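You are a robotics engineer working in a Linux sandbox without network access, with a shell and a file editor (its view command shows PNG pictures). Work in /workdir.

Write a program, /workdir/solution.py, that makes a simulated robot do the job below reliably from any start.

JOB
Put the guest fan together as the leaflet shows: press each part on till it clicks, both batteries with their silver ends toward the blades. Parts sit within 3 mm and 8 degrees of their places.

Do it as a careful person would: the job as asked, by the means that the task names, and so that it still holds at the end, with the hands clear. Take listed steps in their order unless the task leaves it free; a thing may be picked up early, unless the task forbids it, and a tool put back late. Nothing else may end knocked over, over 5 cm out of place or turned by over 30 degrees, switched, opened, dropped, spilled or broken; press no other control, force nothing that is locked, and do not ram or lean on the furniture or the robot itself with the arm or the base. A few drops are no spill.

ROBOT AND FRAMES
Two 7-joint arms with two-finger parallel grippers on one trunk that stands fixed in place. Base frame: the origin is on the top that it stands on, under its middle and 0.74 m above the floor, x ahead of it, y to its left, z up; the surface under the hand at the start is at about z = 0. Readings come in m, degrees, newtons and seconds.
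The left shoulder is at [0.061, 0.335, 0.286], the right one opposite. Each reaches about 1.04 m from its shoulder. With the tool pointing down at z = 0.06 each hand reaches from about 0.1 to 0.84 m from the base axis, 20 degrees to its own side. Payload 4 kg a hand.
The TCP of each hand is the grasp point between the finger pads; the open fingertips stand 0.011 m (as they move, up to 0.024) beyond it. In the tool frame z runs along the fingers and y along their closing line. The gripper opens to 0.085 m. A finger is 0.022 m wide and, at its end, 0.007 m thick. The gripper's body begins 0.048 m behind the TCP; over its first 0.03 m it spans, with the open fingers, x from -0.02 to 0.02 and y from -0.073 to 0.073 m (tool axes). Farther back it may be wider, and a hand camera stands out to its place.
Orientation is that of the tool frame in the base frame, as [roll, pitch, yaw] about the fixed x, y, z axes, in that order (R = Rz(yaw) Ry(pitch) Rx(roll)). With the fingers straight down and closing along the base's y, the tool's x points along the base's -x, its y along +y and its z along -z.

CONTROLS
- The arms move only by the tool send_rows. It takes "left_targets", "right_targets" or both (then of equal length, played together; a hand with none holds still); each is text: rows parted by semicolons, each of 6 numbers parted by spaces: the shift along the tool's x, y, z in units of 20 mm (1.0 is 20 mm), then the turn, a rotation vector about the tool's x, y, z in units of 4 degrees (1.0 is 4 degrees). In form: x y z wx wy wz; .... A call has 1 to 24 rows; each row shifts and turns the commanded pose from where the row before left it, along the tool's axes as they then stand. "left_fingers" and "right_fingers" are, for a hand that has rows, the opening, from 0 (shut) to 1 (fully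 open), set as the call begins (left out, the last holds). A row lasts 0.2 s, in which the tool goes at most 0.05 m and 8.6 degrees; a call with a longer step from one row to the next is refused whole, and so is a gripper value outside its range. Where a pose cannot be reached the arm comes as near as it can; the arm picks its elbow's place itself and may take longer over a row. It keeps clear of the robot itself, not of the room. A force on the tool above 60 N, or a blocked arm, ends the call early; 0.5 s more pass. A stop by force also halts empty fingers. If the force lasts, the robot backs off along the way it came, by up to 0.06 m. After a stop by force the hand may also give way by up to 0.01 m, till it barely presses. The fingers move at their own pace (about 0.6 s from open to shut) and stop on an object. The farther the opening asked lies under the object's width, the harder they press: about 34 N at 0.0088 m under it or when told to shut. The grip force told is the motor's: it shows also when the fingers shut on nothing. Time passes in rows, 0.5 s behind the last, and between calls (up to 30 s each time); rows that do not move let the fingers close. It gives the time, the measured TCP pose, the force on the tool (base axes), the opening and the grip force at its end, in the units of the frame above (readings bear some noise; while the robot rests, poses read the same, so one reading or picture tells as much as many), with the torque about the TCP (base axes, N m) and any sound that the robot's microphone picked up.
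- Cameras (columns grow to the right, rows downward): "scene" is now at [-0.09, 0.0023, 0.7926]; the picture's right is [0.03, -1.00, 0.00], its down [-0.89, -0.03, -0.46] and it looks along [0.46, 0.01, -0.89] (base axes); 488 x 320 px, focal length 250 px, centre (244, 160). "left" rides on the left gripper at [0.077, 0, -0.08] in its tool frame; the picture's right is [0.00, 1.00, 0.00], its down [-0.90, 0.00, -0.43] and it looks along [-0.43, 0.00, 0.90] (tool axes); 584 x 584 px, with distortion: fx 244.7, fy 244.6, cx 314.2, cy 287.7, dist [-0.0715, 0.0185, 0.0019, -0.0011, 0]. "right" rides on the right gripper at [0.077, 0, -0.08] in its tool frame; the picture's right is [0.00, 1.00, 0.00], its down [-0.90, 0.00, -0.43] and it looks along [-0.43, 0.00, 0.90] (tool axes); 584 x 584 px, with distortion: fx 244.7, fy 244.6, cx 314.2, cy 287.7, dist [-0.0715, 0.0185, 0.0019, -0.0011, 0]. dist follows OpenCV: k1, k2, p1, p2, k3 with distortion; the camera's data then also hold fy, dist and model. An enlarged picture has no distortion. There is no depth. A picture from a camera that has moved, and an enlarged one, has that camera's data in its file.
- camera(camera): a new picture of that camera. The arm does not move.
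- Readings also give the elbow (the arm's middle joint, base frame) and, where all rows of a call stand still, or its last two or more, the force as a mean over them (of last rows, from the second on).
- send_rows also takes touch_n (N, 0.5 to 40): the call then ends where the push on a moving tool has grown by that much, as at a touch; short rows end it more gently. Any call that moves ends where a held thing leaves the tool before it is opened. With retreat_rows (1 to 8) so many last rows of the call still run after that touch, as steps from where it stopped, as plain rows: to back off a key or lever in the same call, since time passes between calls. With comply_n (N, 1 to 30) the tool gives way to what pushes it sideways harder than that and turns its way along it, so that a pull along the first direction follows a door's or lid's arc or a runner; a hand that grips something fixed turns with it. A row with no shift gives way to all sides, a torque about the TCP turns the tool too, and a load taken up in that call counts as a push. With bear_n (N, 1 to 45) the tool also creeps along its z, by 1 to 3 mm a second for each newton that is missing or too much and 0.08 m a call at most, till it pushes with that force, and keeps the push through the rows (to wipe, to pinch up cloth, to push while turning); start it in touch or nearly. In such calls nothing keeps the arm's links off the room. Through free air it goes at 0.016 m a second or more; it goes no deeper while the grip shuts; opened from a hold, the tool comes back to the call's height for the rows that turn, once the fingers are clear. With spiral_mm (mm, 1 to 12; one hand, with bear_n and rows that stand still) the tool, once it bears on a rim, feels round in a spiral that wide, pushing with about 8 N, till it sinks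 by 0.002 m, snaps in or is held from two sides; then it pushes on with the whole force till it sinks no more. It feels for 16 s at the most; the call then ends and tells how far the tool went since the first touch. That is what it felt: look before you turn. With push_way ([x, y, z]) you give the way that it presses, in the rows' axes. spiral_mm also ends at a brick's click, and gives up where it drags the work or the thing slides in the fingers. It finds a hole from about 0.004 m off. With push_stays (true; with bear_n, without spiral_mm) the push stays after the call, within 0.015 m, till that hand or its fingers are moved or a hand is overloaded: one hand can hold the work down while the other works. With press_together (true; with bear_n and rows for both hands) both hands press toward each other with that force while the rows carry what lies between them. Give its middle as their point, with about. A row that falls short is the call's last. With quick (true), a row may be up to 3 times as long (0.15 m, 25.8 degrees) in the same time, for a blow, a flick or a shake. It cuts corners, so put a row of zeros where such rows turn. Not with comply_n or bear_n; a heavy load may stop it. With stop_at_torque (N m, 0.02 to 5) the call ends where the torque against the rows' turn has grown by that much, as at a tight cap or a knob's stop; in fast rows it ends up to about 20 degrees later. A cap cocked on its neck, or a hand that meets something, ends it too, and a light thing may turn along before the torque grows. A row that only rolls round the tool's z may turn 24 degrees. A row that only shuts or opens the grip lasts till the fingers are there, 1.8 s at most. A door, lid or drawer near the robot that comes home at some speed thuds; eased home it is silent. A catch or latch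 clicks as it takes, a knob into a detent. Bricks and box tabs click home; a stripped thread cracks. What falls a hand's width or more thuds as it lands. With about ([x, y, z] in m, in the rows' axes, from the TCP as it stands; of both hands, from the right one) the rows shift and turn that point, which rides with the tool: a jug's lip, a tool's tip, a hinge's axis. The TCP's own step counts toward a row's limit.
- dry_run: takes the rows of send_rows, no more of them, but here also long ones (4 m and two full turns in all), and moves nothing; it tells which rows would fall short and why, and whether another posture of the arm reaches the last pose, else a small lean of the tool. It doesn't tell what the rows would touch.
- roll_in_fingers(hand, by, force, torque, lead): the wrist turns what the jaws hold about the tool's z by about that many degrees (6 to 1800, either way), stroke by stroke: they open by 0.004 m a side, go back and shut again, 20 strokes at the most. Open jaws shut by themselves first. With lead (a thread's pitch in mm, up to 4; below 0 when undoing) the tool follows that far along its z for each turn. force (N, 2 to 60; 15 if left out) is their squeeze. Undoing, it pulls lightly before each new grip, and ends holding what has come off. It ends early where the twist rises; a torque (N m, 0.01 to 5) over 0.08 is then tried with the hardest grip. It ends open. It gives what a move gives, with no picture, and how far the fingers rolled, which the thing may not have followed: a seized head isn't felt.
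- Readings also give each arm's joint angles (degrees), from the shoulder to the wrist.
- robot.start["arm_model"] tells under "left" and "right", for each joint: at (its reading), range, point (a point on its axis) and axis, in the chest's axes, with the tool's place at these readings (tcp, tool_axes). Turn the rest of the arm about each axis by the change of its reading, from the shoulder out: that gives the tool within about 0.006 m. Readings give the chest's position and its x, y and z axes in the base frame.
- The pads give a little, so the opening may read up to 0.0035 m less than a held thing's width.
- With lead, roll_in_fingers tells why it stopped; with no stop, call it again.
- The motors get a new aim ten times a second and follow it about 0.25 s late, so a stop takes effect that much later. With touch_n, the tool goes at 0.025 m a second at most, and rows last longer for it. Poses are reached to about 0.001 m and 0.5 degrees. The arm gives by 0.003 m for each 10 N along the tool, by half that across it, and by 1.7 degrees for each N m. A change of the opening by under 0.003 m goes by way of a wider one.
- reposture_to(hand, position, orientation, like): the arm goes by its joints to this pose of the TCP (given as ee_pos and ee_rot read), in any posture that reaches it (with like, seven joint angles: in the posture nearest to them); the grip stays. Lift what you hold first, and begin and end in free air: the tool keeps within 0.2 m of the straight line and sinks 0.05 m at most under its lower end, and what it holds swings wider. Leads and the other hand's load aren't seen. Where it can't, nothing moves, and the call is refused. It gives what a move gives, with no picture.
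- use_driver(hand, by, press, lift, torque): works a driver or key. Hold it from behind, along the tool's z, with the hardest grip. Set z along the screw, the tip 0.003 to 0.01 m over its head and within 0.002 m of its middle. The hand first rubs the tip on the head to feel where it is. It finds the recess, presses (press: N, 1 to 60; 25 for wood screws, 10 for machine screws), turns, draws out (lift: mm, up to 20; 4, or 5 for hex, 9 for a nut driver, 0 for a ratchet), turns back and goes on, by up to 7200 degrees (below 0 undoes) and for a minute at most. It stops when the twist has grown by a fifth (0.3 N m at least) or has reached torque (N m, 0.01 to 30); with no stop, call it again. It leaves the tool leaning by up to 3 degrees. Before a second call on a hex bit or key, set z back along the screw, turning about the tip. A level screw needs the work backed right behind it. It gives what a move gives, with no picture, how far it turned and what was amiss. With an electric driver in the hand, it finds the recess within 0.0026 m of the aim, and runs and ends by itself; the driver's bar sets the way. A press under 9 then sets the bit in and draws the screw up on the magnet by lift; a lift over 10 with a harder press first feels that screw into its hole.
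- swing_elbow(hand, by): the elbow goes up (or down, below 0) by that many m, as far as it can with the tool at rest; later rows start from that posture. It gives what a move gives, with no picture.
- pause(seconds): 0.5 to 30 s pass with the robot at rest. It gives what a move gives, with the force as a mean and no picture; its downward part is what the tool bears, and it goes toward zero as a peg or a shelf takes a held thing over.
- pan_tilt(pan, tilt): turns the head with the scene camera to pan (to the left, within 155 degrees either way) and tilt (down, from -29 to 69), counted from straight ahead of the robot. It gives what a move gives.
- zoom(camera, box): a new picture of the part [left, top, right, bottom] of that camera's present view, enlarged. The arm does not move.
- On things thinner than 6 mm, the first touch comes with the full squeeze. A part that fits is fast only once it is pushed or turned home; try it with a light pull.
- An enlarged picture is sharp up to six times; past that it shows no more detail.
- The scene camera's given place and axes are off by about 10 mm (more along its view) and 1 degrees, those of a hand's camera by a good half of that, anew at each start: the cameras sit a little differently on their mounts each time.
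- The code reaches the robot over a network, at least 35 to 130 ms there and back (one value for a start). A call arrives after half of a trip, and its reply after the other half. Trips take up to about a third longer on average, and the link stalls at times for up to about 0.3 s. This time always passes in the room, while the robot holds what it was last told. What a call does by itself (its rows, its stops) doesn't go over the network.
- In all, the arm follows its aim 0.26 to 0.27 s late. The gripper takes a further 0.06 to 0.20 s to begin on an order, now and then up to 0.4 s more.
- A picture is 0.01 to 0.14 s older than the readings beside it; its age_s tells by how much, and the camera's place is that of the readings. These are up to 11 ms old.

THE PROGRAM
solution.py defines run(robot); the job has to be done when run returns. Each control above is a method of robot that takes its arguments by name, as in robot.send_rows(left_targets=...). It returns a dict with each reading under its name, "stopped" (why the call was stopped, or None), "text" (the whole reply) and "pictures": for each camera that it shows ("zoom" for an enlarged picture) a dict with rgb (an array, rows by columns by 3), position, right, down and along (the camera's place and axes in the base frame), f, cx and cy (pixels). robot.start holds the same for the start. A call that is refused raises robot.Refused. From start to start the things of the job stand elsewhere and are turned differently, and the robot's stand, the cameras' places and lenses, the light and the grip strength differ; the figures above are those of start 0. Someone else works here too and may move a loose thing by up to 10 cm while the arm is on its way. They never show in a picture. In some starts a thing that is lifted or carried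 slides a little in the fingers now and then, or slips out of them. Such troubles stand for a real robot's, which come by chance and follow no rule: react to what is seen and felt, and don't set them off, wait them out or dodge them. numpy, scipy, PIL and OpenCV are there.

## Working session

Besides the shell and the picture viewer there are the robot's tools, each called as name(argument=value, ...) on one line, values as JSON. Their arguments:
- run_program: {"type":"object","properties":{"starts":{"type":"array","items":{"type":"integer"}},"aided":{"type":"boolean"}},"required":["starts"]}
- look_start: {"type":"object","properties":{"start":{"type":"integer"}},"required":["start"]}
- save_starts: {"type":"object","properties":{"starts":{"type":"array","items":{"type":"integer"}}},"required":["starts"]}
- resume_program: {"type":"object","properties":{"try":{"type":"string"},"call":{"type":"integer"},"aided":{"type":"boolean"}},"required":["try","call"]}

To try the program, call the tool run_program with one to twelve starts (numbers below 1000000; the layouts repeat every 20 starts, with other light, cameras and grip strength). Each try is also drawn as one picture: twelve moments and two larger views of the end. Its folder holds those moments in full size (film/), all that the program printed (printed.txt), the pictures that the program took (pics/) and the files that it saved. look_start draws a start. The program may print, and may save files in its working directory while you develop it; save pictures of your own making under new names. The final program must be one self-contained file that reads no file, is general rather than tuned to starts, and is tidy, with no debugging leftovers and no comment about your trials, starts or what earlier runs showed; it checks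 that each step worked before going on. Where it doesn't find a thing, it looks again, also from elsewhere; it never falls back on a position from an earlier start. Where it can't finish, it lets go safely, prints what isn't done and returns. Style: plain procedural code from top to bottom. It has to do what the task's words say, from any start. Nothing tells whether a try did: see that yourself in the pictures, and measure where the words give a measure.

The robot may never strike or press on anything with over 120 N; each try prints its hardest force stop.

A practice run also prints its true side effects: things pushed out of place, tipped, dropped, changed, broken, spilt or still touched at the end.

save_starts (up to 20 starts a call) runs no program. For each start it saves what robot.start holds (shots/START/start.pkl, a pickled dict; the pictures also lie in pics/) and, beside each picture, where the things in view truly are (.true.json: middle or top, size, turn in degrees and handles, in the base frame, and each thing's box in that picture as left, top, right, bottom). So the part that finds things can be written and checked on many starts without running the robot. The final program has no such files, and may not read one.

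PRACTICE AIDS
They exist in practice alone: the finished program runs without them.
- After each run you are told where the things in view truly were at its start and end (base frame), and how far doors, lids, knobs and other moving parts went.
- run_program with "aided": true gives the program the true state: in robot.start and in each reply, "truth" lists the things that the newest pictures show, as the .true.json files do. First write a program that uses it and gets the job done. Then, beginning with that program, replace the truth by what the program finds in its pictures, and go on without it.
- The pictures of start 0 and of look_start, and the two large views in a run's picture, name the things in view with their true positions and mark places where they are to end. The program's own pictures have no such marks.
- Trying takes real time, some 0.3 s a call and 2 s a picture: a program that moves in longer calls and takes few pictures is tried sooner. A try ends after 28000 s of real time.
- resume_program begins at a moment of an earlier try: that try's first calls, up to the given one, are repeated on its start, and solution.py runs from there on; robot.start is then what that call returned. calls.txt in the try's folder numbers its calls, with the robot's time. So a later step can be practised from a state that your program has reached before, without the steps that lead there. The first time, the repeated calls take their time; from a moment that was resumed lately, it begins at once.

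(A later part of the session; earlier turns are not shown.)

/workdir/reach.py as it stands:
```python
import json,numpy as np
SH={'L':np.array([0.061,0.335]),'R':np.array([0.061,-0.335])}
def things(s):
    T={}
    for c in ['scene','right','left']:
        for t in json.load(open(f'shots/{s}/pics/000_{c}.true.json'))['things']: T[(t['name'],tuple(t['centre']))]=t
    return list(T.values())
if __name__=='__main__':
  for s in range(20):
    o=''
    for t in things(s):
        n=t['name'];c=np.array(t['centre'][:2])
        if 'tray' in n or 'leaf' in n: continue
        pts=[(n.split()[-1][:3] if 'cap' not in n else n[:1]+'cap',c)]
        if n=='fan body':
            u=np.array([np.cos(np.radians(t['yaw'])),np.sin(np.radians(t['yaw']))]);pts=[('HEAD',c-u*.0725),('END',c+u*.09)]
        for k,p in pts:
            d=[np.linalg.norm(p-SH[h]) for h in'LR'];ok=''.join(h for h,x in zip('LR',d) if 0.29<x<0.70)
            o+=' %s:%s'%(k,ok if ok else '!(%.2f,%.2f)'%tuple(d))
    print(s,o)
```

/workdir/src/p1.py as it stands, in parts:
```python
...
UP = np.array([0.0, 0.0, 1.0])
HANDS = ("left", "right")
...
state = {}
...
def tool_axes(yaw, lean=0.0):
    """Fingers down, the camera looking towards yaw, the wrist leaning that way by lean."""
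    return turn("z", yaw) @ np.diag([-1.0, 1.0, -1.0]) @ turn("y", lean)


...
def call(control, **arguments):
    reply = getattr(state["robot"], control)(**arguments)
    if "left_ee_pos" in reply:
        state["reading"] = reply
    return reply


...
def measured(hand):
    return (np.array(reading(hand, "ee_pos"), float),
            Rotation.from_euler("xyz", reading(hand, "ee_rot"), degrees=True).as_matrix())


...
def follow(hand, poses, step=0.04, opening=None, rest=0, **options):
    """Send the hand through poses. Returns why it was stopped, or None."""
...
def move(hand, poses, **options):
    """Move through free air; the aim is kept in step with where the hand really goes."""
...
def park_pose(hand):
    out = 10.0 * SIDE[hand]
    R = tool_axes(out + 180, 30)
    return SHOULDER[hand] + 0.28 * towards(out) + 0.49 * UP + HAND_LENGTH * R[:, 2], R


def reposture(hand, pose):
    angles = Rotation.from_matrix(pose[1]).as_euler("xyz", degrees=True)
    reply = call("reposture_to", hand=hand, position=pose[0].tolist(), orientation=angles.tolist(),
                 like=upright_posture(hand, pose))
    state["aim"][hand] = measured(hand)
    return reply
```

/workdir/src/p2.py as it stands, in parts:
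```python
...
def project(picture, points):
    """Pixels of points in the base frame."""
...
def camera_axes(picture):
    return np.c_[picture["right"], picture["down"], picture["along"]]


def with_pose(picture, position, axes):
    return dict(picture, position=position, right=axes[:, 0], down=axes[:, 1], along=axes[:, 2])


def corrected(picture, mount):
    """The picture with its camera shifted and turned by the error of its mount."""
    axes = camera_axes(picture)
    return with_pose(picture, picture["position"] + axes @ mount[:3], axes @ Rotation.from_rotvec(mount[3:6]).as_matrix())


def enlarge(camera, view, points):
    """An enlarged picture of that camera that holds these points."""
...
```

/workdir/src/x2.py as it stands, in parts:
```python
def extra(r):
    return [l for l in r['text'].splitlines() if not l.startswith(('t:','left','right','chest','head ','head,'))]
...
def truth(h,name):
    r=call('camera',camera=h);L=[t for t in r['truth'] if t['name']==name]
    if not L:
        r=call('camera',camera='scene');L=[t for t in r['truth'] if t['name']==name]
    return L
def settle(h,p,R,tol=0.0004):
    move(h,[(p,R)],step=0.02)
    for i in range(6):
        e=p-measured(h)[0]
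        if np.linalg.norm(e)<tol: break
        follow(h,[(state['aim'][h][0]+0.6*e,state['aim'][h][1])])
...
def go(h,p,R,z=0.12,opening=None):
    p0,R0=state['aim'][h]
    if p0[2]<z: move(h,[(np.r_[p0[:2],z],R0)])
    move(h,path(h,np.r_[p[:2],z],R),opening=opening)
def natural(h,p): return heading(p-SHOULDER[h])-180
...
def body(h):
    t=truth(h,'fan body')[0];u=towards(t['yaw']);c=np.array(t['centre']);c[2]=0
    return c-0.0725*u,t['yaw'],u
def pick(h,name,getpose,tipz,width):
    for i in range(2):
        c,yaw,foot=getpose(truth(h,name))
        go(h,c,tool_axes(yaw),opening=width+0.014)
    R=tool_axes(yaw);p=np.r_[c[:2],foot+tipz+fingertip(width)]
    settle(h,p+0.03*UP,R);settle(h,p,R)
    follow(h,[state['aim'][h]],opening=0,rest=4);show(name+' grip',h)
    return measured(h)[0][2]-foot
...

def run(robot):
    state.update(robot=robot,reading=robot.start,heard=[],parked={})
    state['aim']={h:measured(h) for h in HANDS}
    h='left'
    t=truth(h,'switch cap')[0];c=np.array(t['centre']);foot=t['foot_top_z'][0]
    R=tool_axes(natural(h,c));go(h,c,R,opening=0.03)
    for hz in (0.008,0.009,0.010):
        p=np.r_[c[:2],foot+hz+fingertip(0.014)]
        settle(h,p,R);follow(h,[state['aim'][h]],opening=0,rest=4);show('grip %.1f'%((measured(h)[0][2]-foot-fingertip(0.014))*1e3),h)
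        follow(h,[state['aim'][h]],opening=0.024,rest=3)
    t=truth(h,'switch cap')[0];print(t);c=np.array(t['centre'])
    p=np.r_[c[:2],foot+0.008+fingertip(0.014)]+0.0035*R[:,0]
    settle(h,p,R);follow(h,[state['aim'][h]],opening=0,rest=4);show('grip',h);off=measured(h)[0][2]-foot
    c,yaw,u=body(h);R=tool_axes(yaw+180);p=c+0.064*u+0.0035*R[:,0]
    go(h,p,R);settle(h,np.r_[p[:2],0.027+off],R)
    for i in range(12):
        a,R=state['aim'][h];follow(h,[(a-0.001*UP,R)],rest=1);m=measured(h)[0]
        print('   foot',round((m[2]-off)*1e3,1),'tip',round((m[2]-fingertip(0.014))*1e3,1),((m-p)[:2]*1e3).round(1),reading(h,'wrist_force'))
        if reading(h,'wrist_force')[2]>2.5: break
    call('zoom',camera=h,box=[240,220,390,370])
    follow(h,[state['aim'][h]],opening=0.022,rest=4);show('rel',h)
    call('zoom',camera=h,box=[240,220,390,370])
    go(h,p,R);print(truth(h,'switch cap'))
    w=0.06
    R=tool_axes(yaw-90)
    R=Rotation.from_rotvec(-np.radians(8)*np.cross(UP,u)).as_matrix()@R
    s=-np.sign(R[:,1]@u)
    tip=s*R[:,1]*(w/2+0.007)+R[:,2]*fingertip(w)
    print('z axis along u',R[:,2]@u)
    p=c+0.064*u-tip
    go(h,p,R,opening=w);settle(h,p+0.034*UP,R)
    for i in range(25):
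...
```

resume_program(try="010_start2", call=342, aided=true)

```text
start 2: the program crashed; ended at 424 s after 34 calls; force stops 0; side effects: none; picture: runs/013_start2/film.png
truly, at the start (base frame, m): fan body middle [0.246, -0.062, 0.013], turned -18.0 degrees; fan motor middle [0.196, 0.06, 0.015], turned 146.0 degrees; five-blade rotor middle [0.218, 0.322, 0.016], turned -105.0 degrees; rotor cap middle [0.455, 0.269, 0.006], turned 112.0 degrees; fan guard middle [0.342, 0.296, 0.021], turned -90.0 degrees; blue battery middle [0.217, -0.292, 0.012], turned -152.0 degrees; blue battery middle [0.213, -0.336, 0.012], turned 7.0 degrees; battery cover middle [0.368, -0.227, 0.014], turned 39.0 degrees; switch cap middle [0.307, -0.301, 0.011], turned 65.0 degrees; guest fan leaflet middle [0.602, -0.03, 0.133], turned -93.0 degrees; fan handle tray middle [0.312, -0.286, 0.006], turned -89.0 degrees; fan head tray middle [0.277, 0.286, 0.006], turned -90.0 degrees
truly, at the end (base frame, m): fan body middle [0.249, -0.062, 0.013], turned -19.0 degrees; five-blade rotor middle [0.177, -0.037, 0.032], turned 158.0 degrees; fan guard middle [0.18, -0.038, 0.037], turned -89.0 degrees; blue battery middle [0.289, -0.355, 0.012], turned 1.0 degrees; battery cover middle [0.307, -0.082, 0.021], turned 161.0 degrees; switch cap middle [0.309, -0.301, 0.011], turned 53.0 degrees; fan handle tray middle [0.312, -0.286, 0.006], turned -89.0 degrees; guest fan leaflet middle [0.602, -0.03, 0.133], turned -93.0 degrees
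grip 7.9 396.2 [307.2, -300.9, 37.1] [-0.5, 0.4, 0.7] 0.0137 []
grip 11.6 406.0 [307.6, -301.7, 40.8] [-0.6, 1.4, 4.7] 0.0 []
grip 11.6 416.4 [306.6, -301.7, 40.8] [0.1, 0.7, 2.9] 0.0 []
{'name': 'switch cap', 'centre': [0.309, -0.301, 0.011], 'size': [0.014, 0.014, 0.012], 'yaw': 54.0, 'tilt': 0, 'foot_top_z': [0.005, 0.017]}
grip 422.9 [310.1, -305.9, 40.9] [-0.3, -1.3, 4.6] 0.0 []
Traceback (most recent call last):
  File "solution.py", line 282, in run
    go(h,p,R);settle(h,np.r_[p[:2],0.027+off],R)
    ~~^^^^^^^
  File "solution.py", line 229, in go
    if p0[2]<z: move(h,[(np.r_[p0[:2],z],R0)])
                ~~~~^^^^^^^^^^^^^^^^^^^^^^^^^^
  File "solution.py", line 146, in move
    raise Trouble("the %s hand was stopped: %s" % (hand, stopped))
<run_path>.Trouble: the left hand was stopped: stopped in row 3 (left hand): the held thing left the tool; the commanded pose is now the measured one
```

```bash
cd /workdir && python - <<'EOF'
s=open('src/x2.py').read()
i=s.index("def run(robot):")
s2=s[:i]+'''
def run(robot):
    state.update(robot=robot,reading=robot.start,heard=[],parked={})
    state['aim']={h:measured(h) for h in HANDS}
    for h in HANDS:
        p,R=state['aim'][h]
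        move(h,[(np.r_[p[:2],0.42],R)])
        r=reposture(h,park_pose(h))
    h='left'
    def f(L):
        t=L[0];c=np.array(t['centre']);return c,natural(h,c),t['foot_top_z'][0]
    off=pick(h,'switch cap',f,0.005,0.014)
    c,yaw,u=body(h);R=tool_axes(yaw+180);go(h,c+0.064*u,R)
    for dv in (0,0.0008,-0.0008,0.0015,-0.0015,0.002,-0.002,0.0026,-0.0026):
        c,yaw,u=body(h);v=np.cross(UP,u);p=c+0.064*u
        settle(h,p+dv*v+(0.0242+off)*UP,R,tol=0.0003);m=measured(h)[0]
        follow(h,[state['aim'][h]],opening=0.022,rest=4);ex=extra(state['reading'])
        t=truth(h,'switch cap')[0];call('zoom',camera=h,box=[250,220,380,350])
        print(dv,round((m-p)@u*1e3,1),round((m-p)@v*1e3,1),t['centre'],t['foot_top_z'],t['tilt'],(p*1e3).round(1),[e for e in ex if 'heard' in e])
        if t['tilt']>20: break
        q=np.r_[p[:2],t['foot_top_z'][0]+0.005+0.0242]
        settle(h,q,R);follow(h,[state['aim'][h]],opening=0,rest=4);off=measured(h)[0][2]-t['foot_top_z'][0]
        move(h,[(q+0.014*UP,R)],step=0.01)
'''
open('src/x3.py','w').write(s2)
EOF
cat src/p1.py src/p2.py src/x3.py > solution.py
```

```text
(no output)
```

run_program(starts=[2], aided=true)

```text
start 2: the program ran to its end; ended at 124 s after 117 calls; force stops 0; side effects: none; picture: runs/014_start2/film.png
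truly, at the start (base frame, m): fan body middle [0.246, -0.062, 0.013], turned -18.0 degrees; fan motor middle [0.196, 0.06, 0.015], turned 146.0 degrees; five-blade rotor middle [0.218, 0.322, 0.016], turned -105.0 degrees; rotor cap middle [0.455, 0.269, 0.006], turned 112.0 degrees; fan guard middle [0.342, 0.296, 0.021], turned -90.0 degrees; blue battery middle [0.217, -0.292, 0.012], turned -152.0 degrees; blue battery middle [0.213, -0.336, 0.012], turned 7.0 degrees; battery cover middle [0.368, -0.227, 0.014], turned 39.0 degrees; switch cap middle [0.307, -0.301, 0.011], turned 65.0 degrees; guest fan leaflet middle [0.602, -0.03, 0.133], turned -93.0 degrees; fan handle tray middle [0.312, -0.286, 0.006], turned -89.0 degrees; fan head tray middle [0.277, 0.286, 0.006], turned -90.0 degrees
truly, at the end (base frame, m): fan body middle [0.245, -0.062, 0.013], turned -18.0 degrees; fan motor middle [0.196, 0.06, 0.015], turned 146.0 degrees; five-blade rotor middle [0.218, 0.322, 0.016], turned -105.0 degrees; rotor cap middle [0.455, 0.269, 0.006], turned 112.0 degrees; fan guard middle [0.342, 0.296, 0.021], turned -90.0 degrees; blue battery middle [0.217, -0.292, 0.012], turned -152.0 degrees; blue battery middle [0.213, -0.336, 0.012], turned 7.0 degrees; battery cover middle [0.368, -0.227, 0.014], turned 39.0 degrees; switch cap middle [0.251, -0.005, 0.006], turned 75.0 degrees; fan handle tray middle [0.312, -0.286, 0.006], turned -89.0 degrees; fan head tray middle [0.277, 0.286, 0.006], turned -90.0 degrees; guest fan leaflet middle [0.602, -0.03, 0.133], turned -93.0 degrees
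switch cap grip 38.2 [307.1, -301.0, 34.3] [-0.7, 0.4, 1.3] 0.0139 []
0 -0.2 -0.9 [0.238, -0.06, 0.019] [0.013, 0.025] 0 [237.9 -59.4   0. ] []
0.0008 0.3 0.7 [0.238, -0.06, 0.019] [0.013, 0.025] 0 [237.9 -59.4   0. ] []
-0.0008 -0.6 -1.0 [0.238, -0.059, 0.019] [0.013, 0.025] 0 [237.9 -59.4   0. ] []
0.0015 0.1 1.5 [0.237, -0.059, 0.019] [0.013, 0.025] 0 [236.9 -59.4   0. ] []
-0.0015 -0.5 -1.7 [0.237, -0.059, 0.019] [0.013, 0.025] 0 [236.9 -59.4   0. ] []
0.002 0.6 2.4 [0.251, -0.005, 0.006] [0.0, 0.012] 180 [236.9 -59.4   0. ] []
```

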